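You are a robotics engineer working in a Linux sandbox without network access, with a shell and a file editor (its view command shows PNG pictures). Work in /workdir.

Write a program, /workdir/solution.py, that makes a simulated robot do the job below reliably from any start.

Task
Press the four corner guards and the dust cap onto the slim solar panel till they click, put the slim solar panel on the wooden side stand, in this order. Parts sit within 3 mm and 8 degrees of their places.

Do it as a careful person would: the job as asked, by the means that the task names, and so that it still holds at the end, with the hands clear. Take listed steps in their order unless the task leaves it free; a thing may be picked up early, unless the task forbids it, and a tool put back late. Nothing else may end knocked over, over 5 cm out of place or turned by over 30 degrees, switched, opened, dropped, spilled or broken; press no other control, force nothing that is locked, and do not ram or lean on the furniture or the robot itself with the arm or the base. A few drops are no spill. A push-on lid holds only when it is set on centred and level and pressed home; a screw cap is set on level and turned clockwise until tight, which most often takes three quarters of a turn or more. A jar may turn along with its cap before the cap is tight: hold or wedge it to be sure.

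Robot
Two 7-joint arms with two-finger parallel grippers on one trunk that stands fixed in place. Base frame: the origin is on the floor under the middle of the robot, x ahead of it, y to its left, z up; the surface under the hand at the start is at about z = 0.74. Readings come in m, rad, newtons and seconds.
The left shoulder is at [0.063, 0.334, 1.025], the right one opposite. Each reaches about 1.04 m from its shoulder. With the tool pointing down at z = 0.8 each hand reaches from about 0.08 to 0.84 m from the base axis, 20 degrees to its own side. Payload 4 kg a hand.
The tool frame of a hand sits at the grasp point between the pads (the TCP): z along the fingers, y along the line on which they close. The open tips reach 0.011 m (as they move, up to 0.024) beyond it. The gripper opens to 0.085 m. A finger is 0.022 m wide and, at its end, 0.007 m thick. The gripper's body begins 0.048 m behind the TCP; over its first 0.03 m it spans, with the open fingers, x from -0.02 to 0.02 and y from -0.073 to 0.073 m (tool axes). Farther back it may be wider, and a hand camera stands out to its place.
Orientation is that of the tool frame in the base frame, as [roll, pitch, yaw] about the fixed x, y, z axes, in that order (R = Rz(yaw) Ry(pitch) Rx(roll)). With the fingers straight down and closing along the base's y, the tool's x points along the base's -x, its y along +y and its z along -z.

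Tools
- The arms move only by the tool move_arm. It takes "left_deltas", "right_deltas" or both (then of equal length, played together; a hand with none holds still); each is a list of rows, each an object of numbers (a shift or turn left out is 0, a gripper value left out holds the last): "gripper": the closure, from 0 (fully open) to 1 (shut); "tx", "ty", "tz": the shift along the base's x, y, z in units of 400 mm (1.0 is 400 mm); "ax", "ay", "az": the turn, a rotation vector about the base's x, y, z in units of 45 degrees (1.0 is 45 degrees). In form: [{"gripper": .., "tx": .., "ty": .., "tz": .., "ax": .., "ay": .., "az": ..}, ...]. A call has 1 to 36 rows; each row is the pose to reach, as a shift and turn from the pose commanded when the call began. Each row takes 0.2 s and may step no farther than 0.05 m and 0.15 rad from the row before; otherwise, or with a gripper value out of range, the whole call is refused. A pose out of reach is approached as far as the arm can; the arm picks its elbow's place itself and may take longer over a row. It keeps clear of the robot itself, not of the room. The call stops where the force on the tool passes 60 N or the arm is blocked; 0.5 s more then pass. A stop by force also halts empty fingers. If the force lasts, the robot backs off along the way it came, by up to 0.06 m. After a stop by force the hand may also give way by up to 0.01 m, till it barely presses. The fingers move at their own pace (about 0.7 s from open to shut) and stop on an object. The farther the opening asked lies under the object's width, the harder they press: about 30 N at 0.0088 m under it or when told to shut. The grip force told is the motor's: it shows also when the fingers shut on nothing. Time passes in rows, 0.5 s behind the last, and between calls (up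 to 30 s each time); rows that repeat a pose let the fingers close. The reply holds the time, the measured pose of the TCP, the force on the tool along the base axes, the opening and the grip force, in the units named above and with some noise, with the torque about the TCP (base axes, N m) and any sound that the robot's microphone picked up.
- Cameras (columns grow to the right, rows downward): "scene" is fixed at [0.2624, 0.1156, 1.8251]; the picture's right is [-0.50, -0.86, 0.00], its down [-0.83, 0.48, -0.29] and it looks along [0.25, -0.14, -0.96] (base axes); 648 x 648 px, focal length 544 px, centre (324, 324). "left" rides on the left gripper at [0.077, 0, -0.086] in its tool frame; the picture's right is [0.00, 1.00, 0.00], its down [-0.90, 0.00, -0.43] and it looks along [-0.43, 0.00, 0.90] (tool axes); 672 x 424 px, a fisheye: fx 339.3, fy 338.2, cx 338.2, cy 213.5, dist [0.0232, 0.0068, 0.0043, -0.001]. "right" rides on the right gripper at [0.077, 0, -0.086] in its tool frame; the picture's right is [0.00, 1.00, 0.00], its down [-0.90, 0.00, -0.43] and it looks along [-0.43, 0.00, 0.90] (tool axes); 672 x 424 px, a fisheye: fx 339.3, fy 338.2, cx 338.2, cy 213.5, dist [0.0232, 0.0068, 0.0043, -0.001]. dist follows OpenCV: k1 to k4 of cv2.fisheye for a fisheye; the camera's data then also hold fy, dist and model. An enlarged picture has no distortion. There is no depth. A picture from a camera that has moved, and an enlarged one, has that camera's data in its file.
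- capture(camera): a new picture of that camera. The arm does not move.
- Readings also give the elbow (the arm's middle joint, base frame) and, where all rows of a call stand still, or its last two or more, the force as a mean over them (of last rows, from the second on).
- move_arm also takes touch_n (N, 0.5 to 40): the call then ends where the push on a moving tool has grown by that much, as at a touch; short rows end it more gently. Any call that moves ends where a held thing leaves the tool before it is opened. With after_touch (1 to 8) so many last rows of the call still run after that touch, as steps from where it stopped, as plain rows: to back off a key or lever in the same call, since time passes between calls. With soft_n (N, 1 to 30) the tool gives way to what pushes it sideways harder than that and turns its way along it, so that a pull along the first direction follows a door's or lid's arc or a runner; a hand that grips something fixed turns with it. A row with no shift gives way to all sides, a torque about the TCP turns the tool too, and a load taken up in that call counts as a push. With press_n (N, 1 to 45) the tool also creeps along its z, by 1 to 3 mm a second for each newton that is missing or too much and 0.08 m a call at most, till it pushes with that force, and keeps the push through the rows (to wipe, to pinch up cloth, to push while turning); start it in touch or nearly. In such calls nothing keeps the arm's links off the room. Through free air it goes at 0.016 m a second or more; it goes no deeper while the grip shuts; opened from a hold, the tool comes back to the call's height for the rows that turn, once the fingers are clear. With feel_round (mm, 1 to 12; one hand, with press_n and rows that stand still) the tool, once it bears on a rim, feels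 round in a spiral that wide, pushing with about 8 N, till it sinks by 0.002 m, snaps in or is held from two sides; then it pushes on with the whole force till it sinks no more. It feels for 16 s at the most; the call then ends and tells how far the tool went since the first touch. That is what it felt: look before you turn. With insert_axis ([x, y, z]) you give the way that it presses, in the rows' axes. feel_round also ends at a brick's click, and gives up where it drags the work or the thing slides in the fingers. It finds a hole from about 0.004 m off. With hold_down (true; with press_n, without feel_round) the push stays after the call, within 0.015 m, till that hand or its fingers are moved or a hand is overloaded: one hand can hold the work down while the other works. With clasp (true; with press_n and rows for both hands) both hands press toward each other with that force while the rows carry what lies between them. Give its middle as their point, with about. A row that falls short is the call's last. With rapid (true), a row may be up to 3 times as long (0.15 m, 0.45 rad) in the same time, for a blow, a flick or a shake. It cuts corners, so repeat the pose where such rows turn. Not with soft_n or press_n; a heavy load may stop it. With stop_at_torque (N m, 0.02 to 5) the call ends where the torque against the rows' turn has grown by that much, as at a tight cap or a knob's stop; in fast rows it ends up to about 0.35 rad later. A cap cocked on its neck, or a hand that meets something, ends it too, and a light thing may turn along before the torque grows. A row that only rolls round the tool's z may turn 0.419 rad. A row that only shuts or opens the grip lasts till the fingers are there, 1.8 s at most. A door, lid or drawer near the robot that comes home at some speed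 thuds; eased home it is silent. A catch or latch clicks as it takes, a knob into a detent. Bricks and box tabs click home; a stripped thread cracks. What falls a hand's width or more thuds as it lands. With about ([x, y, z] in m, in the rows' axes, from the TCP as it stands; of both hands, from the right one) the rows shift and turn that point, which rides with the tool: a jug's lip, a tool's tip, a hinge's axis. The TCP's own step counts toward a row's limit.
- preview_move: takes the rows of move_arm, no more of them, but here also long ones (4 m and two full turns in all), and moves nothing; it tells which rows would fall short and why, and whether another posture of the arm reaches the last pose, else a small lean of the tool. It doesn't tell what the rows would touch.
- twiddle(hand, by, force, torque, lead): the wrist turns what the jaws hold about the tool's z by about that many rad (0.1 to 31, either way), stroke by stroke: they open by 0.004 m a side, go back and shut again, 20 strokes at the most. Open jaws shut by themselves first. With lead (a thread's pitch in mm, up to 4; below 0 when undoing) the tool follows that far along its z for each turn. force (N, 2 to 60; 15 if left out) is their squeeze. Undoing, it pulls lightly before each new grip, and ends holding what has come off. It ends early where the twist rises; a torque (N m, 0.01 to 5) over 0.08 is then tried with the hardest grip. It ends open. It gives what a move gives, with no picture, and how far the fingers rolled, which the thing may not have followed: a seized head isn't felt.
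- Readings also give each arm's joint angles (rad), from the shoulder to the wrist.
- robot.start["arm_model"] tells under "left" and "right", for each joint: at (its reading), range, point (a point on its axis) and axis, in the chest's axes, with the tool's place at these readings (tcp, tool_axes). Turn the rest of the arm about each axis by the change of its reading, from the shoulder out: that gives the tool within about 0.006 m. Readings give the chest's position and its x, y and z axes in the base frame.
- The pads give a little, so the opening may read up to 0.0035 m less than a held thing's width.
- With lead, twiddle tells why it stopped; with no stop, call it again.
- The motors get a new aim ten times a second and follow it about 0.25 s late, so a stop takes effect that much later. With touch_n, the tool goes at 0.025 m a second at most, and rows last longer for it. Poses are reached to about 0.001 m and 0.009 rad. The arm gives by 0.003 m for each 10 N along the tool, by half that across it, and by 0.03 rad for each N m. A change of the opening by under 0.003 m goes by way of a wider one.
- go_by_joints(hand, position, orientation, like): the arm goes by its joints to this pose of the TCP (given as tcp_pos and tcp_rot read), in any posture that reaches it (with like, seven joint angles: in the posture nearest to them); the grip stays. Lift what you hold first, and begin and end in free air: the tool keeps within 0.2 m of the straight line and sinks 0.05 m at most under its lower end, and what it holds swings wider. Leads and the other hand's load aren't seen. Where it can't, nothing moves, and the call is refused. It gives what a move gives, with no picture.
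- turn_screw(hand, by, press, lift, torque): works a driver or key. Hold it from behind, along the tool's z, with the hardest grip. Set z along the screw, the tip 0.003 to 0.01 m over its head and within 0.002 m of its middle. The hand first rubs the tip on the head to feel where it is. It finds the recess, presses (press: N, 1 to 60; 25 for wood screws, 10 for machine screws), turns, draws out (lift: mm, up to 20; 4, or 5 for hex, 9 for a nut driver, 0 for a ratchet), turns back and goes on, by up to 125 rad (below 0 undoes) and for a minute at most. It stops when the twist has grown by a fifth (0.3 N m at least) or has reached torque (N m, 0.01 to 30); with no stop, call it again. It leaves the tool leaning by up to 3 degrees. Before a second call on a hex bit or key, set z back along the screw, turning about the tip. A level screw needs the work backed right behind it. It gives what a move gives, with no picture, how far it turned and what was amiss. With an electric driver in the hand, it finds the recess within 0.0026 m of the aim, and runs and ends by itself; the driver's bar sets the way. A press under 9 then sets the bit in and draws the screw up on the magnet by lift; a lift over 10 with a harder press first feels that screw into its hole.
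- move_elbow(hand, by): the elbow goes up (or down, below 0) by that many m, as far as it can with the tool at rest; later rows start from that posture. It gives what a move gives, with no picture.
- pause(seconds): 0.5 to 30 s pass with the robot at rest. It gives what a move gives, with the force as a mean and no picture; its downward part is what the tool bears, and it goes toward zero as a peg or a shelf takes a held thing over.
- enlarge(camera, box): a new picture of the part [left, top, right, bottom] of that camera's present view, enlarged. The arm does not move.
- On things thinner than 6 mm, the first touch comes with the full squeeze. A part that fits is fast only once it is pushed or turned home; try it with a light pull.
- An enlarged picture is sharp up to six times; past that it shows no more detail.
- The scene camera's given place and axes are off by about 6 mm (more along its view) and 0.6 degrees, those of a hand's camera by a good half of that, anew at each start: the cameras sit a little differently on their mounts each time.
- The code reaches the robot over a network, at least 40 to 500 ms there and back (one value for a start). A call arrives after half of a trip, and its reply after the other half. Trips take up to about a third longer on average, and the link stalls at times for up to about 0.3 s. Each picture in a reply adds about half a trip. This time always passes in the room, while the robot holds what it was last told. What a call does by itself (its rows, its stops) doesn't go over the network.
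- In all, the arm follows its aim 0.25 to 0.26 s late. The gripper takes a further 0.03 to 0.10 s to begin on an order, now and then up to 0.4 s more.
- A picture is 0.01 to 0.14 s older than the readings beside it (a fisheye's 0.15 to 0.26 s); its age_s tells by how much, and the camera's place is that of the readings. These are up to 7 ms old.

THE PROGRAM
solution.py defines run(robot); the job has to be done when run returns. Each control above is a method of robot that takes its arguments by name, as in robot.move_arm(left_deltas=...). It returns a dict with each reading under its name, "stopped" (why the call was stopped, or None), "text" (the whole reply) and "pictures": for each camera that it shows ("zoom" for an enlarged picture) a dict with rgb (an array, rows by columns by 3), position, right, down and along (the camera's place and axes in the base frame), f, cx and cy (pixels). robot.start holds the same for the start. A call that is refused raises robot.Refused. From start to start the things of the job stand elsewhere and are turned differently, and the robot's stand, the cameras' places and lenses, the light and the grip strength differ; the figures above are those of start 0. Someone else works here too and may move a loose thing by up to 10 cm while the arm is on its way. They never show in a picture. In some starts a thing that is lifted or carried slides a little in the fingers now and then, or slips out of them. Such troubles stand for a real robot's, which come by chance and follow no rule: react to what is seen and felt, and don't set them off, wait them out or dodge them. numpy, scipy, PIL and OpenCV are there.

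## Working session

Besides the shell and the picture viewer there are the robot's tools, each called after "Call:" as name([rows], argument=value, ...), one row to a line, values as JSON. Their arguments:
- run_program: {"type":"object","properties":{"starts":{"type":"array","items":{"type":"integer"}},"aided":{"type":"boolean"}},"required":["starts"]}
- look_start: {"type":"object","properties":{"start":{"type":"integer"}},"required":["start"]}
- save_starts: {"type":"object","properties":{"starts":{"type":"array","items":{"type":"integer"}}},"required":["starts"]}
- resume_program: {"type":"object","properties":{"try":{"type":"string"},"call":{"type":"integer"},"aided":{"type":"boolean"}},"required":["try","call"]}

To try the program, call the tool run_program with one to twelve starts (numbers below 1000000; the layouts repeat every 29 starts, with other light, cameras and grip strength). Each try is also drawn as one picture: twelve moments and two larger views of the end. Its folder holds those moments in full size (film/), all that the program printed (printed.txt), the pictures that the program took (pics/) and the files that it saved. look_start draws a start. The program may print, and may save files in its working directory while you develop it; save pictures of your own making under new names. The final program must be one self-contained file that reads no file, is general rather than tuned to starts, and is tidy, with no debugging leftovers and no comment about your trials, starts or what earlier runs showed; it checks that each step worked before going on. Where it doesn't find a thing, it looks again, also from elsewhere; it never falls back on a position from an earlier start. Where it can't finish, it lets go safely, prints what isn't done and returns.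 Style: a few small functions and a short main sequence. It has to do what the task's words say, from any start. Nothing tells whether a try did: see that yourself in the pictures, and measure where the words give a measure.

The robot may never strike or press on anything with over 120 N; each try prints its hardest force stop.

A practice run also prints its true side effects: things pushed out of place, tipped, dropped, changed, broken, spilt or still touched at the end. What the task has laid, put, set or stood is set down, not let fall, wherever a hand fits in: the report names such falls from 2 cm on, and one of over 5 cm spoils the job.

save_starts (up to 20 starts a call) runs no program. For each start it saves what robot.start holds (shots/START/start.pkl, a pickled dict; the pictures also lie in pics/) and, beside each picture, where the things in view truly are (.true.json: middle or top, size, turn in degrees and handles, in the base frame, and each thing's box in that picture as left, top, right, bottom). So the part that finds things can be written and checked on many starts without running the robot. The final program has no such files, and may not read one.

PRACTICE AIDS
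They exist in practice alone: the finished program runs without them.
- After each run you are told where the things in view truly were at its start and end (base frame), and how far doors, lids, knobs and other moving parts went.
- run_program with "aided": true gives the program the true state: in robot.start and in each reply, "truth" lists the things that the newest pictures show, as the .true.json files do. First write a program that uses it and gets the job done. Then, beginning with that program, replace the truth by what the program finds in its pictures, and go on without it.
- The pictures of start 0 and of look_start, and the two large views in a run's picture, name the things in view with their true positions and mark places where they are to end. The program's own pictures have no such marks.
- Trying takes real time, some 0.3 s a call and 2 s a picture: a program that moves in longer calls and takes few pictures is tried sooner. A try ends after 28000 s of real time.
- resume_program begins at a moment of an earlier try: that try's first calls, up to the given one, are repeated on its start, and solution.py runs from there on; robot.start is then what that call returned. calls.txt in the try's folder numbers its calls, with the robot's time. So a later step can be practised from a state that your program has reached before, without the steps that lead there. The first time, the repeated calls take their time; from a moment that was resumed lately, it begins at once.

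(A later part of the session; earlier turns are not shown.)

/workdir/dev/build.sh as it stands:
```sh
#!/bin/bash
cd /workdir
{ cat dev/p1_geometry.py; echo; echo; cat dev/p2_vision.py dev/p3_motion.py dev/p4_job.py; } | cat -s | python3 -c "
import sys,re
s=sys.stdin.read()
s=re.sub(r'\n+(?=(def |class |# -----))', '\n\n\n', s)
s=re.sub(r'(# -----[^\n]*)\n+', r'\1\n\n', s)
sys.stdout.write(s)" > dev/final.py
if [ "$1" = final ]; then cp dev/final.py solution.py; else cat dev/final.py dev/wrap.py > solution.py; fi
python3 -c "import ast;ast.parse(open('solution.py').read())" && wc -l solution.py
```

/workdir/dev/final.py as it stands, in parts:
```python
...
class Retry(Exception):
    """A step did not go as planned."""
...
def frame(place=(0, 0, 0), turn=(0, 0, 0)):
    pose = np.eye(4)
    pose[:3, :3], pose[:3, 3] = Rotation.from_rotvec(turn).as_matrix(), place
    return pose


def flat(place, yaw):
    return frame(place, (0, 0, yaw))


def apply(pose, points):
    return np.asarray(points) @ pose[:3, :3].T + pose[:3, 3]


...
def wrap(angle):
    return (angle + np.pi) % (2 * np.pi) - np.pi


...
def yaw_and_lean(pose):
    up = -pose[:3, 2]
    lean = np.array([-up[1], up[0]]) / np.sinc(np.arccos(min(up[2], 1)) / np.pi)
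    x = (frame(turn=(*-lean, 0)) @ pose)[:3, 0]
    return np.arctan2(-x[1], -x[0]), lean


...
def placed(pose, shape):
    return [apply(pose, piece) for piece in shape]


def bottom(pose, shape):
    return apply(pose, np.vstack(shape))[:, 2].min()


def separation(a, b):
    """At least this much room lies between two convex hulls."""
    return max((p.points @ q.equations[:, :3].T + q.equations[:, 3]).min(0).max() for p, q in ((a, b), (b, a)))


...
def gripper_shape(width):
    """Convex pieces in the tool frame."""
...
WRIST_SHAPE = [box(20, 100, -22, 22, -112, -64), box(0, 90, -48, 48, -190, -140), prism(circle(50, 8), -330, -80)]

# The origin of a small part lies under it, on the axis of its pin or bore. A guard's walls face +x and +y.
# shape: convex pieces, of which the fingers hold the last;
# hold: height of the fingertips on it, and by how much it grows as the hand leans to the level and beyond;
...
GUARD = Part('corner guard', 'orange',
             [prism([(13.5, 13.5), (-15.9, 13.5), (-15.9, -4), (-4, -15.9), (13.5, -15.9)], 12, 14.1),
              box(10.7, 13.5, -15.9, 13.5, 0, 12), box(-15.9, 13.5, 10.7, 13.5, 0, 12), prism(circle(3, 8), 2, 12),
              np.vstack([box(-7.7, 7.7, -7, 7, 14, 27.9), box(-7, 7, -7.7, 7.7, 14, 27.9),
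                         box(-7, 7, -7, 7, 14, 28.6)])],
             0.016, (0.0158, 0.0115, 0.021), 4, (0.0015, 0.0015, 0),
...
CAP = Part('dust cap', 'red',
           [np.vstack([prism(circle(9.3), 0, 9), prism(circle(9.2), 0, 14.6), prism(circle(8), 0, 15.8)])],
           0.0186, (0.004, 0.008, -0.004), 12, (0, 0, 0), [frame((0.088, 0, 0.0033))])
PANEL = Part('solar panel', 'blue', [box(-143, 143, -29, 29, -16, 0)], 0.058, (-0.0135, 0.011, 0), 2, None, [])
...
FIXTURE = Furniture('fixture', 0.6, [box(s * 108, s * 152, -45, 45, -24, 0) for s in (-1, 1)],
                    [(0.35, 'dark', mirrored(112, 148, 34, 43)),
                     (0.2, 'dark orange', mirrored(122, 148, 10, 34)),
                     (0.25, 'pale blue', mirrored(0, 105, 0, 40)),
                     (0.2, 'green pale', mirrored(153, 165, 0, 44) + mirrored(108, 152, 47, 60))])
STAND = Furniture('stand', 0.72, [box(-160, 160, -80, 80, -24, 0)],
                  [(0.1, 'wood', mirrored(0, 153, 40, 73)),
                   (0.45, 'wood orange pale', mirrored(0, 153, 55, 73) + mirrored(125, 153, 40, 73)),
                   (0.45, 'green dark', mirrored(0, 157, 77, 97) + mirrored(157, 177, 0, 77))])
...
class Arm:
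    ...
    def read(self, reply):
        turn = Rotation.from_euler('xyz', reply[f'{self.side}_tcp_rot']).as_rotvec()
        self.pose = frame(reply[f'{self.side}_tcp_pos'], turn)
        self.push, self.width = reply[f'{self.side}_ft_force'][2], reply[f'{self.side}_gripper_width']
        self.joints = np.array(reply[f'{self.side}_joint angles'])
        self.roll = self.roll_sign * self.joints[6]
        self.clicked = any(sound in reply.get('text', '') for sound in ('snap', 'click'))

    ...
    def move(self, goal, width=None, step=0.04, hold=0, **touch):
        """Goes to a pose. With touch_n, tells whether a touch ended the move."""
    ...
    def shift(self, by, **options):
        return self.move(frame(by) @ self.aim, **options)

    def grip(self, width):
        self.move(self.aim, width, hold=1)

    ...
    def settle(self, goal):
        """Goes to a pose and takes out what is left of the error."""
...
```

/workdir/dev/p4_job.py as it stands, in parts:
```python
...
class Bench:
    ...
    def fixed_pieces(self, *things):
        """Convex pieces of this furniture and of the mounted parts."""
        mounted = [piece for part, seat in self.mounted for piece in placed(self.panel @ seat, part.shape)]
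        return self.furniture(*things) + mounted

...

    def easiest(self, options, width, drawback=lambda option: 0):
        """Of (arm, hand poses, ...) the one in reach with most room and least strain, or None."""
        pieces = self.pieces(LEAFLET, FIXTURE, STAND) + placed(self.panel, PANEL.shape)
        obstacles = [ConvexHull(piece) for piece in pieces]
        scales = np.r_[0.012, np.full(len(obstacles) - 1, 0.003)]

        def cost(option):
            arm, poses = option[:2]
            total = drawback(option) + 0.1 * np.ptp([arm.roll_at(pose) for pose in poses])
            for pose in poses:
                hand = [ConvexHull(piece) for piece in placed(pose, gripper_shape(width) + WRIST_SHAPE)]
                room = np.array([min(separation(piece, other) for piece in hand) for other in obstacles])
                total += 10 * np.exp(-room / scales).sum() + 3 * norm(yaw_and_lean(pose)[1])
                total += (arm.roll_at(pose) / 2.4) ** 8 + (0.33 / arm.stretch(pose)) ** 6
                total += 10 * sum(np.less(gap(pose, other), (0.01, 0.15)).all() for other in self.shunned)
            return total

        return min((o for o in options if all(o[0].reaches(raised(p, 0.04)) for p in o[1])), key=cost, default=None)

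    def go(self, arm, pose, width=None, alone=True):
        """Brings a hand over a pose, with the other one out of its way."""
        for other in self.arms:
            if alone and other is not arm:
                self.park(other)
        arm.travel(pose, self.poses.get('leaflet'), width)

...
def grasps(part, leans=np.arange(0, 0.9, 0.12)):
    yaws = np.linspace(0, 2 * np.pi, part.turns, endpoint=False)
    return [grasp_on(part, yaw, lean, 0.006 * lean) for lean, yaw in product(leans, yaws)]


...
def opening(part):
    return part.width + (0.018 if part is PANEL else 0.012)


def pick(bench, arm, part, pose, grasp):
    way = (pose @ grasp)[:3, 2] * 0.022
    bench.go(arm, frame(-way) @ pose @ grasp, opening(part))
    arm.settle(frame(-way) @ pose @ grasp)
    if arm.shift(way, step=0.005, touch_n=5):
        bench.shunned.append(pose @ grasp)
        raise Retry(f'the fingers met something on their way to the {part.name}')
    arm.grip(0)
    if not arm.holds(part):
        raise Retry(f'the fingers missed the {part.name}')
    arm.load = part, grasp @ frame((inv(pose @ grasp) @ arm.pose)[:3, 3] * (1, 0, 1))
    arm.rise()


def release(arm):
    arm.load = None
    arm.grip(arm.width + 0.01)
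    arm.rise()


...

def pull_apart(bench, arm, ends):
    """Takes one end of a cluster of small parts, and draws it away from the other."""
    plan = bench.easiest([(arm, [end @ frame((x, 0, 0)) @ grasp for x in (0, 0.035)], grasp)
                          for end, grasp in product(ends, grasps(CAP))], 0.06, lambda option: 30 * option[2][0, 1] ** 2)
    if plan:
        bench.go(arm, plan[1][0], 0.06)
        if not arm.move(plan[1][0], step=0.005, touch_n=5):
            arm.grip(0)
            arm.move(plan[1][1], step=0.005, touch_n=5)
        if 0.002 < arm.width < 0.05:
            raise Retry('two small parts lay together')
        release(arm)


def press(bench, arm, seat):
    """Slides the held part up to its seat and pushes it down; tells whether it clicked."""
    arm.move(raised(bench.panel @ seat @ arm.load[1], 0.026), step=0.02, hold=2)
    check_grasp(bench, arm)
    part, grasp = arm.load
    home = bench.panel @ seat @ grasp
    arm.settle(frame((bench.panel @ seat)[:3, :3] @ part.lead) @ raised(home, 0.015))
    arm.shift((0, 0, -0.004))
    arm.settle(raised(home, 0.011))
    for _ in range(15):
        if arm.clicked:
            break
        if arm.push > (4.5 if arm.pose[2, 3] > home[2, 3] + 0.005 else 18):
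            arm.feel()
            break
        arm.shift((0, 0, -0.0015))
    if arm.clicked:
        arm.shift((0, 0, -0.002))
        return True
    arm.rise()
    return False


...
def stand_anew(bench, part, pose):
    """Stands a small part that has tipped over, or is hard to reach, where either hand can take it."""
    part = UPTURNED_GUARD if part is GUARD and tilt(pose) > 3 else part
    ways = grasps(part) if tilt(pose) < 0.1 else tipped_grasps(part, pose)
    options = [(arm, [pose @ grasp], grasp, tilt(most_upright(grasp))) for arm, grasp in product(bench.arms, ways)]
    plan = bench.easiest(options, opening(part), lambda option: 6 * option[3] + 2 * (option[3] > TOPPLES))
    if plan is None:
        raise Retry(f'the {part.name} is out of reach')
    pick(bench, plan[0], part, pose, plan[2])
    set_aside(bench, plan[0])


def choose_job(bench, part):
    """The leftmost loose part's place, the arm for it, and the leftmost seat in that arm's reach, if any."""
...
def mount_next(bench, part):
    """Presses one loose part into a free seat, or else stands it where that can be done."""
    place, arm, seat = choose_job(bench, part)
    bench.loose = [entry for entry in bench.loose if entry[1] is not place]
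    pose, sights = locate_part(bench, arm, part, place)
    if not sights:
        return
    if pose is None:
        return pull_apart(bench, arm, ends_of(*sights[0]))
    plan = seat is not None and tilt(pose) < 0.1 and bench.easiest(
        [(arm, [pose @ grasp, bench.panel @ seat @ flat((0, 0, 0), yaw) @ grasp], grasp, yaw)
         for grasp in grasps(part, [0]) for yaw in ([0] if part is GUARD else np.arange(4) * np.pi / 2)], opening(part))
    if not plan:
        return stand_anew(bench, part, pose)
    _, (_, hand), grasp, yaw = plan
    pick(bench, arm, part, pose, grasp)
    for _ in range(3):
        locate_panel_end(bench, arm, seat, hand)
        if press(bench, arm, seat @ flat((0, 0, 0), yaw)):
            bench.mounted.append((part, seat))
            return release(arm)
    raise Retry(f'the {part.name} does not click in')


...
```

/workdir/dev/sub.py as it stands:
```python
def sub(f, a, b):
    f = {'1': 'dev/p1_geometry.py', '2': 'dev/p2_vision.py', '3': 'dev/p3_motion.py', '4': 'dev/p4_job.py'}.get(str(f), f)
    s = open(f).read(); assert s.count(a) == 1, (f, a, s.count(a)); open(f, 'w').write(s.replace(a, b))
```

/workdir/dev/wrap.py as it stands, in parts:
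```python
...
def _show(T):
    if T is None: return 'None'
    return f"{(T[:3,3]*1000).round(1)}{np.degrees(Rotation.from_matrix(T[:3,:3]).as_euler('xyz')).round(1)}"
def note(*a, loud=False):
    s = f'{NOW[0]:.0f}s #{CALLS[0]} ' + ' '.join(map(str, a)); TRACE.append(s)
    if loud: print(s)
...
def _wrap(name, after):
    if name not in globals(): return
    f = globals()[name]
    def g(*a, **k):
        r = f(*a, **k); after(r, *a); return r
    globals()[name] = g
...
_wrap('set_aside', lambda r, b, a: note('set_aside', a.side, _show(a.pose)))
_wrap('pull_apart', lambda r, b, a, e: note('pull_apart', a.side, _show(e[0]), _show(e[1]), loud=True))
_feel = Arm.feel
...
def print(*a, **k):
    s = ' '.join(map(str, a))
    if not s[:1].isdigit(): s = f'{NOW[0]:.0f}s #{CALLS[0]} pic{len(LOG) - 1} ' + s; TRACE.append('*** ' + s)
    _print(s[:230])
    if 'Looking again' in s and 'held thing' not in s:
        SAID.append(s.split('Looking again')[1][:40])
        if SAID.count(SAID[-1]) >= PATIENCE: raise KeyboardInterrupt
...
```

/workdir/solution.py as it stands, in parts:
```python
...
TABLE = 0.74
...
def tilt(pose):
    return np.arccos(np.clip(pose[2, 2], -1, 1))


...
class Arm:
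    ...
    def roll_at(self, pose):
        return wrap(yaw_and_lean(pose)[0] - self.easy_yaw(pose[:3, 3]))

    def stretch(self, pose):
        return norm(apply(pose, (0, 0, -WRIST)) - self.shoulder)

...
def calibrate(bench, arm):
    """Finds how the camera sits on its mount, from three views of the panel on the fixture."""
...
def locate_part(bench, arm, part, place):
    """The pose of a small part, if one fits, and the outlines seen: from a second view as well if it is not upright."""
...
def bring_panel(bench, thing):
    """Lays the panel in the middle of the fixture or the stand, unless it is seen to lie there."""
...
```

View /workdir/v/a.png

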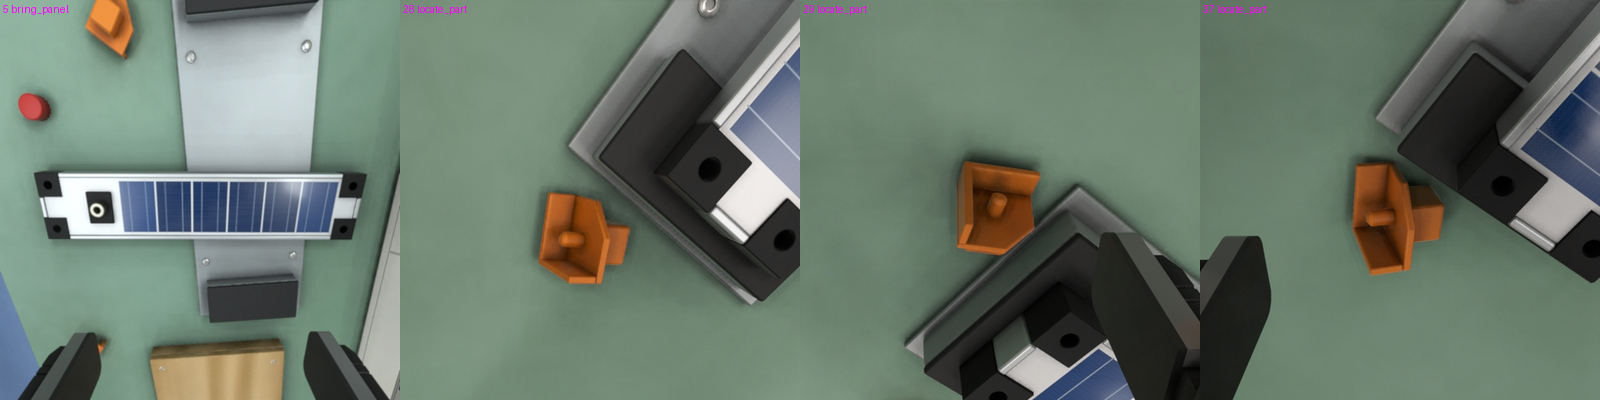

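```bash
cd /workdir; python3 - <<'E'
exec(open('dev/sub.py').read())
sub(1, """
# The origin of a small part""", """

def hand_room(pose, width, obstacles):
    \"\"\"How far the hand at this pose stays from each of some convex hulls.\"\"\"
    hand = [ConvexHull(piece) for piece in placed(pose, gripper_shape(width) + WRIST_SHAPE)]
    return np.array([min(separation(piece, other) for piece in hand) for other in obstacles])


# The origin of a small part""")
sub(4, """                hand = [ConvexHull(piece) for piece in placed(pose, gripper_shape(width) + WRIST_SHAPE)]
                room = np.array([min(separation(piece, other) for piece in hand) for other in obstacles])
                total += 10 * np.exp(-room / scales).sum() + 3 * norm(yaw_and_lean(pose)[1])
""", """                total += 10 * np.exp(-hand_room(pose, width, obstacles) / scales).sum() + 3 * norm(yaw_and_lean(pose)[1])
""")
sub(4, """    def easiest(self""", """    def cramped(self, pose, width):
        \"\"\"Whether the hand at this pose would touch the panel, what is on it, or a support.\"\"\"
        pieces = self.fixed_pieces(FIXTURE, STAND) + placed(self.panel, PANEL.shape)
        return hand_room(pose, width, map(ConvexHull, pieces)).min() < 0.0005

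    def easiest(self""")
sub(4, """    way = (pose @ grasp)[:3, 2] * 0.022
    bench.go(arm, frame(-way) @ pose @ grasp, opening(part))
    arm.settle(frame(-way) @ pose @ grasp)
    if arm.shift(way, step=0.005, touch_n=5):
        bench.shunned.append(pose @ grasp)
        raise Retry(f'the fingers met something on their way to the {part.name}')
    arm.grip(0)
""", """    \"\"\"Takes up a part. A pose that the hand does not get to stays shunned.\"\"\"
    way = (pose @ grasp)[:3, 2] * 0.022
    bench.shunned.append(pose @ grasp)
    bench.go(arm, frame(-way) @ pose @ grasp, opening(part))
    arm.settle(frame(-way) @ pose @ grasp)
    if arm.shift(way, step=0.005, touch_n=5):
        raise Retry(f'the fingers met something on their way to the {part.name}')
    bench.shunned.pop()
    arm.grip(0)
""")
a=open('dev/p4_job.py').read()
old=a[a.index('def pull_apart'):a.index('def press(')]
sub(4, old, '''def draw_away(bench, arm, starts):
    """Takes hold of what lies hemmed in at one of these level poses, and draws it along their x into the open."""
    options = [(arm, [start @ frame((x, 0, 0.002)) @ grasp for x in (0, 0.035)], grasp)
               for start, grasp in product(starts, grasps(CAP))]
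    plan = bench.easiest(options, 0.06, lambda option: 30 * option[2][0, 1] ** 2)
    if plan:
        bench.shunned.append(plan[1][0])
        bench.go(arm, plan[1][0], 0.06)
        if not arm.move(plan[1][0], step=0.005, touch_n=5):
            arm.grip(0)
            arm.move(plan[1][1], step=0.005, touch_n=5)
        if 0.002 < arm.width < 0.05:
            raise Retry('a small part had to be drawn into the open')
        release(arm)


''')
sub(4, """        raise Retry(f'the {part.name} is out of reach')
    pick(bench, plan[0], part, pose, plan[2])
""", """        raise Retry(f'the {part.name} is out of reach')
    if bench.cramped(plan[1][0], opening(part)):
        under = (*apply(pose, (0, 0, np.vstack(part.shape)[:, 2].mean()))[:2], bottom(pose, part.shape))
        return draw_away(bench, plan[0], [flat(under, yaw) for yaw in np.arange(12) * np.pi / 6])
    pick(bench, plan[0], part, pose, plan[2])
""")
sub(4, "return pull_apart(bench", "return draw_away(bench")
sub(4, """    if not plan:
        return stand_anew""", """    if not plan or bench.cramped(plan[1][0], opening(part)):
        return stand_anew""")
sub('dev/wrap.py', "_wrap('pull_apart', lambda r, b, a, e: note('pull_apart', a.side, _show(e[0]), _show(e[1]), loud=True))", """_draw = draw_away
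def draw_away(b, a, e): note('draw_away', a.side, _show(e[0]), len(e), loud=True); _draw(b, a, e)""")
E
dev/build.sh; awk 'length>120' dev/final.py; cat dev/resume.py; cat dev/drop3.py; python3 -c "
exec(open('dev/final.py').read())
print(np.vstack(GUARD.shape).mean(0), np.vstack(CAP.shape).mean(0))"
```

```text
1202 solution.py
                total += 10 * np.exp(-hand_room(pose, width, obstacles) / scales).sum() + 3 * norm(yaw_and_lean(pose)[1])


# ======== resume harness
_run2 = run
def run(robot):
    class R:
        Refused = robot.Refused
        def __getattr__(s, n): return getattr(robot, n)
    r = R()
    pics = {c: robot.capture(camera=c)['pictures'][c] for c in ('left', 'right')}
    r.start = dict(robot.pause(seconds=0.5)); r.start['pictures'] = pics
    r.start['arm_model'] = robot.start.get('arm_model') or {'left': {'at': [-0.78383, 0.68661, -1.63049, 1.49557, 0.68923, 1.66557, 2.35462], 'range': [[-3.05433, 3.05433], [-2.19911, 2.19911], [-3.05433, 3.05433], [0.03491, 2.53073], [-3.05433, 3.05433], [-2.04204, 2.04204], [-3.05433, 3.05433]], 'point': [[0.06, 0.33, -0.1284], [0.0562, 0.3338, 0.0], [0.1462, 0.4325, 0.1627], [0.2369, 0.5234, 0.3295], [0.3798, 0.3735, 0.3535], [0.4543, 0.2988, 0.3636], [0.4543, 0.2986, 0.1962]], 'axis': [[0.0, 0.0, -1.0], [-0.7059, 0.7083, 0.0], [0.449, 0.4475, 0.7734], [0.5889, 0.5028, -0.6327], [0.7039, -0.7038, 0.0958], [0.707, 0.7072, 0.0003], [0.0011, -0.0006, -1.0]], 'slides': [False, False, False, False, False, False, False], 'tcp': [0.4545, 0.2985, 0.0541], 'tool_axes': [[-1.0, -0.0016, -0.0011], [-0.0016, 1.0, -0.0006], [0.0011, -0.0006, -1.0]]}, 'right': {'at': [0.07086, 0.32899, -0.57544, 1.4001, 0.17785, 1.46416, 2.50141], 'range': [[-3.05433, 3.05433], [-2.19911, 2.19911], [-3.05433, 3.05433], [0.03491, 2.53073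], [-3.05433, 3.05433], [-2.04204, 2.04204], [-3.05433, 3.05433]], 'point': [[0.06, -0.33, -0.1284], [0.0604, -0.3354, 0.0], [0.1286, -0.3369, 0.1991], [0.1928, -0.327, 0.3993], [0.3553, -0.198, 0.3782], [0.4397, -0.1349, 0.367], [0.4396, -0.1348, 0.1995]], 'axis': [[0.0, 0.0, 1.0], [-0.0708, 0.9975, 0.0], [-0.3223, -0.0229, -0.9463], [-0.5731, 0.8004, 0.1758], [-0.7972, -0.5942, 0.1064], [-0.5976, 0.8018, -0.0001], [-0.0001, 0.0001, 1.0]], 'slides': [False, False, False, False, False, False, False], 'tcp': [0.4396, -0.1348, 0.0575], 'tool_axes': [[-1.0, -0.0003, -0.0001], [-0.0003, 1.0, -0.0001], [0.0001, -0.0001, -1.0]]}}
    _run2(r)
_survey2 = Bench.survey
def survey(self, attempt):
    _survey2(self, attempt)
    if attempt == 0:
        for part, place in list(self.loose):
            for seat in part.seats:
                if norm((self.panel @ seat)[:2, 3] - place[:2]) < 0.04: note('near a seat', place, loud=True)
        view = view_from_side(self, self.arms[0], self.panel, (165, 50))
        self.panel = find_panel(view, self.panel)
        c = among(view.colours(), 'orange red')
        for part in (GUARD, CAP):
            for seat in part.seats:
                if c[view.covered(placed(self.panel @ seat, part.shape), 0)].mean() > 0.7: self.mounted.append((part, seat))
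        note('mounted', len(self.mounted), loud=True)
        _survey2(self, attempt)
Bench.survey = survey


# ======== practice harness: stands guards upside down and next to each other, then does the real job
RNG = np.random.default_rng(int(time.time()) % 1000)
_assemble, MESSED = assemble, []
_wrap('locate_part', lambda r, b, a, p, q: (r[0] is None or tilt(r[0]) > 0.1) and note('TILT', p.name, r[0] is not None and (round(np.degrees(tilt(r[0]))), (r[0][:3, 3] * 1000).round().tolist()), loud=True))
def turn_to(bench, pose, spot, angle, hold, leans, yaws=None):
    P = UPTURNED_GUARD._replace(hold=(hold, 0, 0))
    st = frame(turn=(0, angle, 0)); st = raised(st, -bottom(st, P.shape))
    def ok(h): 
        return bottom(h, gripper_shape(0.0294) + WRIST_SHAPE) > TABLE + 0.0015
    opts = []
    for lean, side, d, yaw in product(leans, (0, np.pi), (0.002,), yaws if yaws is not None else np.arange(12) * np.pi / 6):
        g = grasp_on(P, side, lean, d)
        if abs((pose @ g)[2, 1]) > 0.1: continue
        goal = flat(spot, yaw) @ st
        if ok(pose @ g) and ok(goal @ g):
            opts += [(a, [pose @ g, goal @ g], g, goal) for a in bench.arms]
    plan = bench.easiest(opts, opening(P))
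    if plan is None: note('no flip', len(opts), loud=True); return None
    pick(bench, plan[0], P, pose, plan[2]); set_down(bench, plan[0], plan[3])
    return plan[0]
def take(bench, entry):
    bench.loose = [e for e in bench.loose if e is not entry]
    arm = min(bench.arms, key=lambda a: norm(a.shoulder - entry[1]))
    return arm, locate_part(bench, arm, entry[0], entry[1])[0]
def assemble(bench):
    if MESSED: return _assemble(bench)
    MESSED.append(1)
    bring_panel(bench, FIXTURE)
    for arm in bench.arms: calibrate(bench, arm)
    guards = sorted([e for e in bench.loose if e[0] is GUARD], key=lambda e: e[1][0])
    for entry in guards[:FLIPS]:
        arm, pose = take(bench, entry)
        spot = bench.free_spot()
        if not turn_to(bench, pose, spot, np.pi / 2, 0.011, np.r_[0.6, 0.7, 0.8, 0.9, 1, -0.6, -0.7, -0.8, -0.9, -1]): bench.loose.append(entry); continue
        arm, pose = take(bench, (GUARD, spot))
        if pose is not None and abs(tilt(pose) - 1.9) < 0.4:
            turn_to(bench, pose, spot, np.pi, 0.015, np.r_[2.2:2.9:0.1, -2.9:-2.2:0.1])
        bench.loose.append((GUARD, spot))
    rest = guards[FLIPS:] + [e for e in bench.loose if e[0] is CAP]
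    if PAIR:
        a, b = (rest[0], rest[1]) if PAIR == 1 else (rest[0], rest[-1])
        arm, target = take(bench, a)
        arm, pose = take(bench, b)
        way = RNG.uniform(0, 6.3)
        for d in np.arange(0.02, 0.05, 0.0005):
            goal = flat(target[:3, 3] + d * np.array([np.cos(way), np.sin(way), 0]), heading(pose))
            if separation(ConvexHull(apply(goal, np.vstack(b[0].shape))), ConvexHull(apply(target, np.vstack(GUARD.shape)))) > 0.0008: break
        bench.loose.append((GUARD, target[:3, 3]))
        plan = bench.easiest([(m, [pose @ g, goal @ g], g) for g in grasps(b[0], [0, 0.24]) for m in bench.arms], opening(b[0]))
        if plan and goal[0, 3] < 0.72: pick(bench, plan[0], b[0], pose, plan[2]); set_down(bench, plan[0], goal)
    raise Retry('harness is done')
[0.00105455 0.00105455 0.01278939] [-1.03601541e-18  6.68591340e-19  6.56666667e-03]
```

```bash
cd /workdir; python3 - <<'E'
exec(open('dev/sub.py').read())
sub(4, "under = (*apply(pose, (0, 0, np.vstack(part.shape)[:, 2].mean()))[:2], bottom(pose, part.shape))", "under = (*apply(pose, np.vstack(part.shape)).mean(0)[:2], bottom(pose, part.shape))")
sub(4, """                total += 10 * np.exp(-hand_room(pose, width, obstacles) / scales).sum() + 3 * norm(yaw_and_lean(pose)[1])
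                total += (arm.roll_at(pose) / 2.4) ** 8 + (0.33 / arm.stretch(pose)) ** 6
""", """                total += 10 * np.exp(-hand_room(pose, width, obstacles) / scales).sum()
                total += 3 * norm(yaw_and_lean(pose)[1]) + (arm.roll_at(pose) / 2.4) ** 8 + (0.33 / arm.stretch(pose)) ** 6
""")
sub(4, """                total += 3 * norm(yaw_and_lean(pose)[1]) + (arm.roll_at(pose) / 2.4) ** 8 + (0.33 / arm.stretch(pose)) ** 6
""", """                total += 3 * norm(yaw_and_lean(pose)[1])
                total += (arm.roll_at(pose) / 2.4) ** 8 + (0.33 / arm.stretch(pose)) ** 6
""")
E
cat > dev/hug.py <<'E'


# ======== practice harness: lets parts fall close to the panel, then does the real job
_assemble, MESSED = assemble, []
PATIENCE = 6
_wrap('locate_part', lambda r, b, a, p, q: note('AT', p.name, r[0] is not None and (round(np.degrees(tilt(r[0]))), (apply(inv(b.panel), r[0][:3, 3]) * 1000).round().tolist()), loud=bool(MESSED) and MESSED[-1] == 2 and norm(apply(inv(b.panel), q) / (0.21, 0.09, 9), np.inf) < 1))
def assemble(bench):
    if MESSED: return _assemble(bench)
    MESSED.append(1)
    RNG = np.random.default_rng(SEED + int(1e4 * bench.arms[0].lens['f']))
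    bring_panel(bench, FIXTURE)
    for arm in bench.arms: calibrate(bench, arm)
    entries = [e for e in bench.loose if e[1][0] < 0.7]
    entries = [entries[i] for i in RNG.permutation(len(entries))[:DROPS]]
    for entry in entries:
        part = entry[0]
        bench.loose = [e for e in bench.loose if e is not entry]
        arm = min(bench.arms, key=lambda a: norm(a.shoulder - entry[1]))
        pose = locate_part(bench, arm, part, entry[1])[0]
        if pose is None or tilt(pose) > 0.1: continue
        while True:
            u, v = RNG.uniform(-0.175, 0.175), RNG.uniform(-0.065, 0.065)
            spot = apply(bench.panel, (u, v, 0))
            if (abs(u) > 0.14 or abs(v) > 0.025) and spot[0] < bench.panel[0, 3] + 0.035: break
        goal = flat((*spot[:2], TABLE + 0.07), RNG.uniform(0, 6.3))
        plan = bench.easiest([(m, [pose @ g, goal @ g], g) for g in grasps(part, [0]) for m in bench.arms], opening(part))
        if not plan: continue
        pick(bench, plan[0], part, pose, plan[2]); bench.go(plan[0], plan[1][1]); release(plan[0])
        note('let fall', part.name, round(u * 1000), round(v * 1000), loud=True)
    MESSED.append(2)
    raise Retry('harness is done')
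E
dev/build.sh; cat dev/resume.py >> solution.py; sed -n 120,128p runs/034_start108/calls.txt | cut -c1-100
```

```text
1203 solution.py
120 284.4 s move_arm
121 285.6 s move_arm
122 286.8 s move_arm
123 287.9 s move_arm
124 288.9 s move_arm
125 292.0 s move_arm
126 299.2 s move_arm
127 299.3 s enlarge
128 299.5 s enlarge
```

Call:
resume_program(try="034_start108", call=126)

```text
start 108: the program ran to its end; ended at 775 s after 288 calls; force stops 0; side effects: none; picture: runs/035_start108/film.png
truly, at the start (base frame, m): corner guard middle [0.511, 0.206, 0.754], turned 142.0 degrees; corner guard middle [0.566, 0.327, 0.754], turned -96.0 degrees; corner guard middle [0.817, 0.291, 0.754], turned -110.0 degrees; corner guard middle [0.421, -0.08, 0.754], turned -128.0 degrees; dust cap middle [0.436, 0.159, 0.748], turned -69.0 degrees; slim solar panel middle [0.563, 0.071, 0.757], turned 175.0 degrees; wooden side stand top [0.568, -0.247, 0.764], turned -90.0 degrees; leaflet middle [0.836, 0.01, 0.873], turned -92.0 degrees
truly, at the end (base frame, m): corner guard middle [0.55, -0.117, 0.784], turned 91.0 degrees; corner guard middle [0.586, -0.117, 0.784], turned 1.0 degrees; corner guard middle [0.588, -0.375, 0.784], turned -90.0 degrees; corner guard middle [0.553, -0.375, 0.784], turned -179.0 degrees; dust cap middle [0.57, -0.334, 0.791], turned -64.0 degrees; slim solar panel middle [0.569, -0.246, 0.777], turned -89.0 degrees; wooden side stand top [0.568, -0.247, 0.764], turned -90.0 degrees; spring plunger middle [0.468, -0.497, 0.773], turned -90.0 degrees; spring plunger middle [0.518, -0.497, 0.773], turned -90.0 degrees; spring plunger middle [0.568, -0.497, 0.773], turned -90.0 degrees; plunger holder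 middle [0.568, -0.497, 0.748], turned -90.0 degrees; spring plunger middle [0.618, -0.497, 0.773], turned -90.0 degrees; union nut middle [0.453, -0.646, 0.747], turned 90.0 degrees; spring plunger middle [0.668, -0.497, 0.773], turned -90.0 degrees; union nut middle [0.461, -0.713, 0.747], turned 90.0 degrees
335s #13 mounted 0
418s #44 draw_away left [634.9 271.2 739.4][0. 0. 0.] 12
434s #48 pic18 Looking again: a small part had to be drawn into the open.
769s #282 pic47 Done: all five parts have clicked in, and the panel lies on the stand.
```

```bash
cd /workdir; dev/build.sh; cat dev/hug.py >> solution.py; echo "SEED, DROPS = 1, 3" >> solution.py; python3 -c "import ast;ast.parse(open('solution.py').read())"
```

```text
1203 solution.py
```

Call:
run_program(starts=[91,93,95,98,102,89,85,83])

```text
start 91: the program ran to its end; ended at 571 s after 254 calls; force stops 0; side effects: none; picture: runs/036_start91/film.png
truly, at the start (base frame, m): corner guard middle [0.481, 0.184, 0.754], turned 88.0 degrees; corner guard middle [0.41, 0.243, 0.754], turned 138.0 degrees; corner guard middle [0.475, -0.093, 0.754], turned 106.0 degrees; corner guard middle [0.482, 0.113, 0.754], turned 6.0 degrees; dust cap middle [0.485, 0.03, 0.748], turned 168.0 degrees; slim solar panel middle [0.608, 0.048, 0.777], turned -90.0 degrees; wooden side stand top [0.568, -0.297, 0.764], turned -90.0 degrees; black plug middle [0.704, 0.594, 0.746], turned -90.0 degrees; spring plunger middle [0.518, -0.547, 0.773], turned -90.0 degrees; spring plunger middle [0.468, -0.547, 0.773], turned -90.0 degrees; leaflet middle [0.84, 0.014, 0.873], turned -105.0 degrees
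truly, at the end (base frame, m): corner guard middle [0.591, 0.177, 0.784], turned 89.0 degrees; corner guard middle [0.59, -0.081, 0.784], turned 180.0 degrees; corner guard middle [0.131, 0.099, 0.059], turned 132.0 degrees; corner guard middle [0.627, 0.176, 0.784], turned 0.0 degrees; dust cap middle [0.487, 0.029, 0.748], turned 169.0 degrees; slim solar panel middle [0.608, 0.048, 0.777], turned -90.0 degrees; wooden side stand top [0.568, -0.297, 0.764], turned -90.0 degrees; leaflet middle [0.84, 0.014, 0.873], turned -105.0 degrees
100s #41 let fall corner guard 55 -43
121s #51 let fall corner guard 10 -37
136s #58 pic14 Looking again: the fingers missed the corner guard.
320s #176 pic31 Looking again: no loose corner guard is in sight.
366s #191 pic37 Looking again: no loose corner guard is in sight.
417s #207 pic43 Looking again: no loose corner guard is in sight.
469s #223 pic49 Looking again: no loose corner guard is in sight.
521s #239 pic55 Looking again: no loose corner guard is in sight.
570s #254 pic61 Looking again: no loose corner guard is in sight.
aborted

start 93: the program ran to its end; ended at 356 s after 244 calls; force stops 0; side effects: none; picture: runs/036_start93/film.png
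truly, at the start (base frame, m): corner guard middle [0.458, 0.329, 0.754], turned 10.0 degrees; corner guard middle [0.52, 0.153, 0.754], turned -20.0 degrees; corner guard middle [0.646, 0.365, 0.754], turned 147.0 degrees; corner guard middle [0.515, 0.376, 0.754], turned -90.0 degrees; dust cap middle [0.434, 0.014, 0.748], turned 15.0 degrees; slim solar panel middle [0.658, 0.148, 0.777], turned -90.0 degrees; wooden side stand top [0.618, -0.197, 0.764], turned -90.0 degrees
truly, at the end (base frame, m): corner guard middle [0.637, -0.328, 0.784], turned -90.0 degrees; corner guard middle [0.601, -0.328, 0.784], turned -180.0 degrees; corner guard middle [0.601, -0.07, 0.784], turned 90.0 degrees; corner guard middle [0.637, -0.07, 0.784], turned 0.0 degrees; dust cap middle [0.619, -0.287, 0.791], turned 15.0 degrees; slim solar panel middle [0.619, -0.199, 0.777], turned -90.0 degrees; wooden side stand top [0.618, -0.197, 0.764], turned -90.0 degrees; spring plunger middle [0.518, -0.447, 0.773], turned -90.0 degrees; spring plunger middle [0.568, -0.447, 0.773], turned -90.0 degrees; spring plunger middle [0.618, -0.447, 0.773], turned -90.0 degrees; union nut middle [0.503, -0.596, 0.747], turned 90.0 degrees; plunger holder middle [0.618, -0.447, 0.748], turned -90.0 degrees; spring plunger middle [0.668, -0.447, 0.773], turned -90.0 degrees; union nut middle [0.511, -0.663, 0.747], turned 90.0 degrees; spring plunger middle [0.718, -0.447, 0.773], turned -90.0 degrees
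79s #37 pic12 Looking again: the fingers missed the corner guard.
350s #241 pic37 Done: all five parts have clicked in, and the panel lies on the stand.

start 95: the program ran to its end; ended at 856 s after 387 calls; force stops 0; side effects: none; picture: runs/036_start95/film.png
truly, at the start (base frame, m): corner guard middle [0.683, 0.251, 0.754], turned -68.0 degrees; corner guard middle [0.457, 0.206, 0.754], turned 18.0 degrees; corner guard middle [0.523, 0.239, 0.754], turned 164.0 degrees; corner guard middle [0.475, 0.1, 0.754], turned 94.0 degrees; dust cap middle [0.472, 0.042, 0.748], turned -75.0 degrees; slim solar panel middle [0.608, -0.002, 0.777], turned -90.0 degrees; wooden side stand top [0.568, -0.347, 0.764], turned -90.0 degrees
truly, at the end (base frame, m): corner guard middle [0.585, -0.219, 0.784], turned 0.0 degrees; corner guard middle [0.549, -0.219, 0.784], turned 90.0 degrees; corner guard middle [0.549, -0.477, 0.784], turned -180.0 degrees; corner guard middle [0.585, -0.477, 0.784], turned -90.0 degrees; dust cap middle [0.567, -0.436, 0.791], turned -76.0 degrees; slim solar panel middle [0.567, -0.348, 0.777], turned -90.0 degrees; wooden side stand top [0.568, -0.347, 0.764], turned -90.0 degrees; spring plunger middle [0.468, -0.597, 0.773], turned -90.0 degrees; spring plunger middle [0.518, -0.597, 0.773], turned -90.0 degrees; spring plunger middle [0.568, -0.597, 0.773], turned -90.0 degrees; plunger holder middle [0.568, -0.597, 0.748], turned -90.0 degrees; spring plunger middle [0.618, -0.597, 0.773], turned -90.0 degrees; spring plunger middle [0.668, -0.597, 0.773], turned -90.0 degrees; union nut middle [0.453, -0.746, 0.747], turned 90.0 degrees
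110s #40 let fall corner guard 55 -43
135s #50 let fall corner guard 10 -37
157s #63 let fall corner guard -84 -59
157s #63 pic14 Looking again: harness is done.
257s #113 draw_away left [485.7  94.8 740. ][   0.     0.  -179.3] 2
353s #154 pic28 Looking again: no loose corner guard is in sight.
428s #180 pic36 Looking again: the fingers met something on their way to the corner guard.
564s #240 pic47 Looking again: no loose corner guard is in sight.
630s #260 AT corner guard (120, [-93.0, -63.0, -20.0])
849s #384 pic67 Done: all five parts have clicked in, and the panel lies on the stand.

start 98: the program ran to its end; ended at 642 s after 352 calls; force stops 0; side effects: none; picture: runs/036_start98/film.png
truly, at the start (base frame, m): corner guard middle [0.423, 0.297, 0.754], turned 62.0 degrees; corner guard middle [0.36, 0.081, 0.754], turned 160.0 degrees; corner guard middle [0.555, 0.332, 0.754], turned -73.0 degrees; corner guard middle [0.677, 0.236, 0.754], turned -87.0 degrees; dust cap middle [0.42, 0.06, 0.748], turned 80.0 degrees; slim solar panel middle [0.606, 0.046, 0.757], turned 120.0 degrees; wooden side stand top [0.518, -0.247, 0.764], turned -90.0 degrees
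truly, at the end (base frame, m): corner guard middle [0.5, -0.375, 0.784], turned 180.0 degrees; corner guard middle [0.5, -0.118, 0.784], turned 90.0 degrees; corner guard middle [0.536, -0.375, 0.784], turned -90.0 degrees; corner guard middle [0.536, -0.118, 0.784], turned 0.0 degrees; dust cap middle [0.518, -0.158, 0.791], turned 81.0 degrees; slim solar panel middle [0.518, -0.246, 0.777], turned 90.0 degrees; wooden side stand top [0.518, -0.247, 0.764], turned -90.0 degrees; spring plunger middle [0.418, -0.497, 0.773], turned -90.0 degrees; spring plunger middle [0.468, -0.497, 0.773], turned -90.0 degrees; spring plunger middle [0.518, -0.497, 0.773], turned -90.0 degrees; spring plunger middle [0.568, -0.497, 0.773], turned -90.0 degrees; plunger holder middle [0.518, -0.497, 0.748], turned -90.0 degrees; spring plunger middle [0.618, -0.497, 0.773], turned -90.0 degrees; union nut middle [0.403, -0.646, 0.747], turned 90.0 degrees; union nut middle [0.411, -0.713, 0.747], turned 90.0 degrees
144s #60 let fall corner guard -23 56
173s #74 let fall corner guard -18 -31
194s #86 let fall corner guard 145 3
194s #86 pic16 Looking again: harness is done.
636s #349 pic47 Done: all five parts have clicked in, and the panel lies on the stand.

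start 102: the program ran to its end; ended at 812 s after 339 calls; force stops 0; side effects: pg guard1 on the floor; picture: runs/036_start102/film.png
truly, at the start (base frame, m): corner guard middle [0.74, 0.244, 0.754], turned 1.0 degrees; corner guard middle [0.539, 0.242, 0.754], turned -118.0 degrees; corner guard middle [0.432, 0.076, 0.754], turned 174.0 degrees; corner guard middle [0.54, -0.057, 0.754], turned 118.0 degrees; dust cap middle [0.549, 0.15, 0.748], turned -24.0 degrees; slim solar panel middle [0.658, 0.048, 0.777], turned -90.0 degrees; wooden side stand top [0.618, -0.297, 0.764], turned -90.0 degrees
truly, at the end (base frame, m): corner guard middle [0.674, 0.178, 0.784], turned 0.0 degrees; corner guard middle [-0.411, 1.187, 0.011], turned 86.0 degrees; corner guard middle [0.676, -0.08, 0.784], turned -90.0 degrees; corner guard middle [0.638, 0.178, 0.784], turned 90.0 degrees; dust cap middle [0.549, 0.15, 0.748], turned -24.0 degrees; slim solar panel middle [0.657, 0.049, 0.777], turned -89.0 degrees; wooden side stand top [0.618, -0.297, 0.764], turned -90.0 degrees; leaflet middle [0.851, -0.153, 0.873], turned -102.0 degrees
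97s #43 let fall corner guard 55 -43
119s #53 let fall corner guard 10 -37
144s #65 let fall corner guard -84 -59
144s #65 pic14 Looking again: harness is done.
196s #83 AT corner guard (0, [-196.0, 83.0, -40.0])
279s #147 pic28 Looking again: the fingers met something on their way to the corner guard.
331s #167 draw_away right [555.2 -86.7 739.5][0. 0. 0.] 12
347s #171 pic36 Looking again: a small part had to be drawn into the open.
403s #192 draw_away right [555.4 -51.9 739.3][0. 0. 0.] 12
418s #196 pic44 Looking again: a small part had to be drawn into the open.
561s #260 pic55 Looking again: no loose corner guard is in sight.
610s #276 pic61 Looking again: no loose corner guard is in sight.
660s #292 pic67 Looking again: no loose corner guard is in sight.
711s #308 pic73 Looking again: no loose corner guard is in sight.
762s #324 pic79 Looking again: no loose corner guard is in sight.
812s #339 pic85 Looking again: no loose corner guard is in sight.
aborted

start 89: the program ran to its end; ended at 560 s after 320 calls; force stops 0; side effects: none; picture: runs/036_start89/film.png
truly, at the start (base frame, m): corner guard middle [0.668, 0.135, 0.754], turned -163.0 degrees; corner guard middle [0.375, -0.002, 0.754], turned 137.0 degrees; corner guard middle [0.428, 0.112, 0.754], turned -40.0 degrees; corner guard middle [0.406, 0.213, 0.754], turned 152.0 degrees; dust cap middle [0.347, 0.073, 0.748], turned -33.0 degrees; slim solar panel middle [0.558, 0.098, 0.777], turned -90.0 degrees; wooden side stand top [0.518, -0.247, 0.764], turned -90.0 degrees; leaflet middle [0.837, -0.016, 0.873], turned -80.0 degrees
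truly, at the end (base frame, m): corner guard middle [0.536, -0.119, 0.784], turned 0.0 degrees; corner guard middle [0.501, -0.119, 0.784], turned 90.0 degrees; corner guard middle [0.536, -0.377, 0.784], turned -90.0 degrees; corner guard middle [0.5, -0.377, 0.784], turned 180.0 degrees; dust cap middle [0.518, -0.336, 0.791], turned -33.0 degrees; slim solar panel middle [0.518, -0.248, 0.777], turned -90.0 degrees; wooden side stand top [0.518, -0.247, 0.764], turned -90.0 degrees; spring plunger middle [0.418, -0.497, 0.773], turned -90.0 degrees; spring plunger middle [0.468, -0.497, 0.773], turned -90.0 degrees; spring plunger middle [0.518, -0.497, 0.773], turned -90.0 degrees; spring plunger middle [0.568, -0.497, 0.773], turned -90.0 degrees; plunger holder middle [0.518, -0.497, 0.748], turned -90.0 degrees; spring plunger middle [0.618, -0.497, 0.773], turned -90.0 degrees; union nut middle [0.403, -0.646, 0.747], turned 90.0 degrees; union nut middle [0.411, -0.713, 0.747], turned 90.0 degrees
96s #41 let fall corner guard 55 -43
120s #52 let fall corner guard 10 -37
132s #57 pic15 Looking again: harness is done.
555s #317 pic48 Done: all five parts have clicked in, and the panel lies on the stand.

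start 85: the program ran to its end; ended at 551 s after 335 calls; force stops 0; side effects: none; picture: runs/036_start85/film.png
truly, at the start (base frame, m): corner guard middle [0.595, 0.244, 0.754], turned -143.0 degrees; corner guard middle [0.562, 0.304, 0.754], turned 159.0 degrees; corner guard middle [0.743, 0.101, 0.754], turned -17.0 degrees; corner guard middle [0.444, 0.078, 0.754], turned -171.0 degrees; dust cap middle [0.412, -0.025, 0.748], turned 58.0 degrees; slim solar panel middle [0.608, 0.048, 0.777], turned -90.0 degrees; wooden side stand top [0.568, -0.297, 0.764], turned -90.0 degrees; leaflet middle [0.903, -0.007, 0.873], turned -96.0 degrees
truly, at the end (base frame, m): corner guard middle [0.586, -0.168, 0.784], turned 0.0 degrees; corner guard middle [0.551, -0.168, 0.784], turned 90.0 degrees; corner guard middle [0.551, -0.425, 0.784], turned -179.0 degrees; corner guard middle [0.586, -0.425, 0.784], turned -90.0 degrees; dust cap middle [0.569, -0.384, 0.791], turned 57.0 degrees; slim solar panel middle [0.569, -0.296, 0.777], turned -90.0 degrees; wooden side stand top [0.568, -0.297, 0.764], turned -90.0 degrees; spring plunger middle [0.468, -0.547, 0.773], turned -90.0 degrees; spring plunger middle [0.518, -0.547, 0.773], turned -90.0 degrees; spring plunger middle [0.568, -0.547, 0.773], turned -90.0 degrees; plunger holder middle [0.568, -0.547, 0.748], turned -90.0 degrees; spring plunger middle [0.618, -0.547, 0.773], turned -90.0 degrees; spring plunger middle [0.668, -0.547, 0.773], turned -90.0 degrees; union nut middle [0.453, -0.696, 0.747], turned 90.0 degrees
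97s #40 let fall corner guard 55 -43
116s #51 let fall corner guard 10 -37
135s #62 let fall corner guard -84 -59
135s #62 pic14 Looking again: harness is done.
546s #332 pic46 Done: all five parts have clicked in, and the panel lies on the stand.

start 83: the program ran to its end; ended at 682 s after 322 calls; force stops 0; side effects: pg guard1 on the floor; picture: runs/036_start83/film.png
truly, at the start (base frame, m): corner guard middle [0.524, 0.292, 0.754], turned 45.0 degrees; corner guard middle [0.4, 0.369, 0.754], turned -156.0 degrees; corner guard middle [0.363, 0.015, 0.754], turned -147.0 degrees; corner guard middle [0.557, 0.356, 0.754], turned 70.0 degrees; dust cap middle [0.44, 0.171, 0.748], turned -64.0 degrees; slim solar panel middle [0.647, 0.187, 0.756], turned -80.0 degrees; wooden side stand top [0.518, -0.247, 0.764], turned -90.0 degrees; black plug middle [0.654, 0.644, 0.746], turned -90.0 degrees
truly, at the end (base frame, m): corner guard middle [0.581, 0.227, 0.784], turned -1.0 degrees; corner guard middle [0.224, 0.301, 0.014], turned -53.0 degrees; corner guard middle [0.54, -0.03, 0.784], turned 179.0 degrees; corner guard middle [0.545, 0.227, 0.784], turned 89.0 degrees; dust cap middle [0.437, 0.177, 0.748], turned -67.0 degrees; slim solar panel middle [0.56, 0.098, 0.777], turned -91.0 degrees; wooden side stand top [0.518, -0.247, 0.764], turned -90.0 degrees; leaflet middle [0.871, 0.014, 0.873], turned -92.0 degrees
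120s #61 let fall corner guard 55 -43
140s #72 let fall corner guard 10 -37
156s #82 let fall corner guard -84 -59
156s #82 pic16 Looking again: harness is done.
312s #179 AT corner guard (113, [114.0, -71.0, -23.0])
312s #179 draw_away left [485.7 -26.2 739.5][0. 0. 0.] 12
331s #184 pic32 Looking again: a small part had to be drawn into the open.
437s #243 pic43 Looking again: no loose corner guard is in sight.
483s #258 pic49 Looking again: no loose corner guard is in sight.
534s #274 pic55 Looking again: no loose corner guard is in sight.
584s #290 pic61 Looking again: no loose corner guard is in sight.
633s #306 pic67 Looking again: no loose corner guard is in sight.
682s #322 pic73 Looking again: no loose corner guard is in sight.
aborted
```

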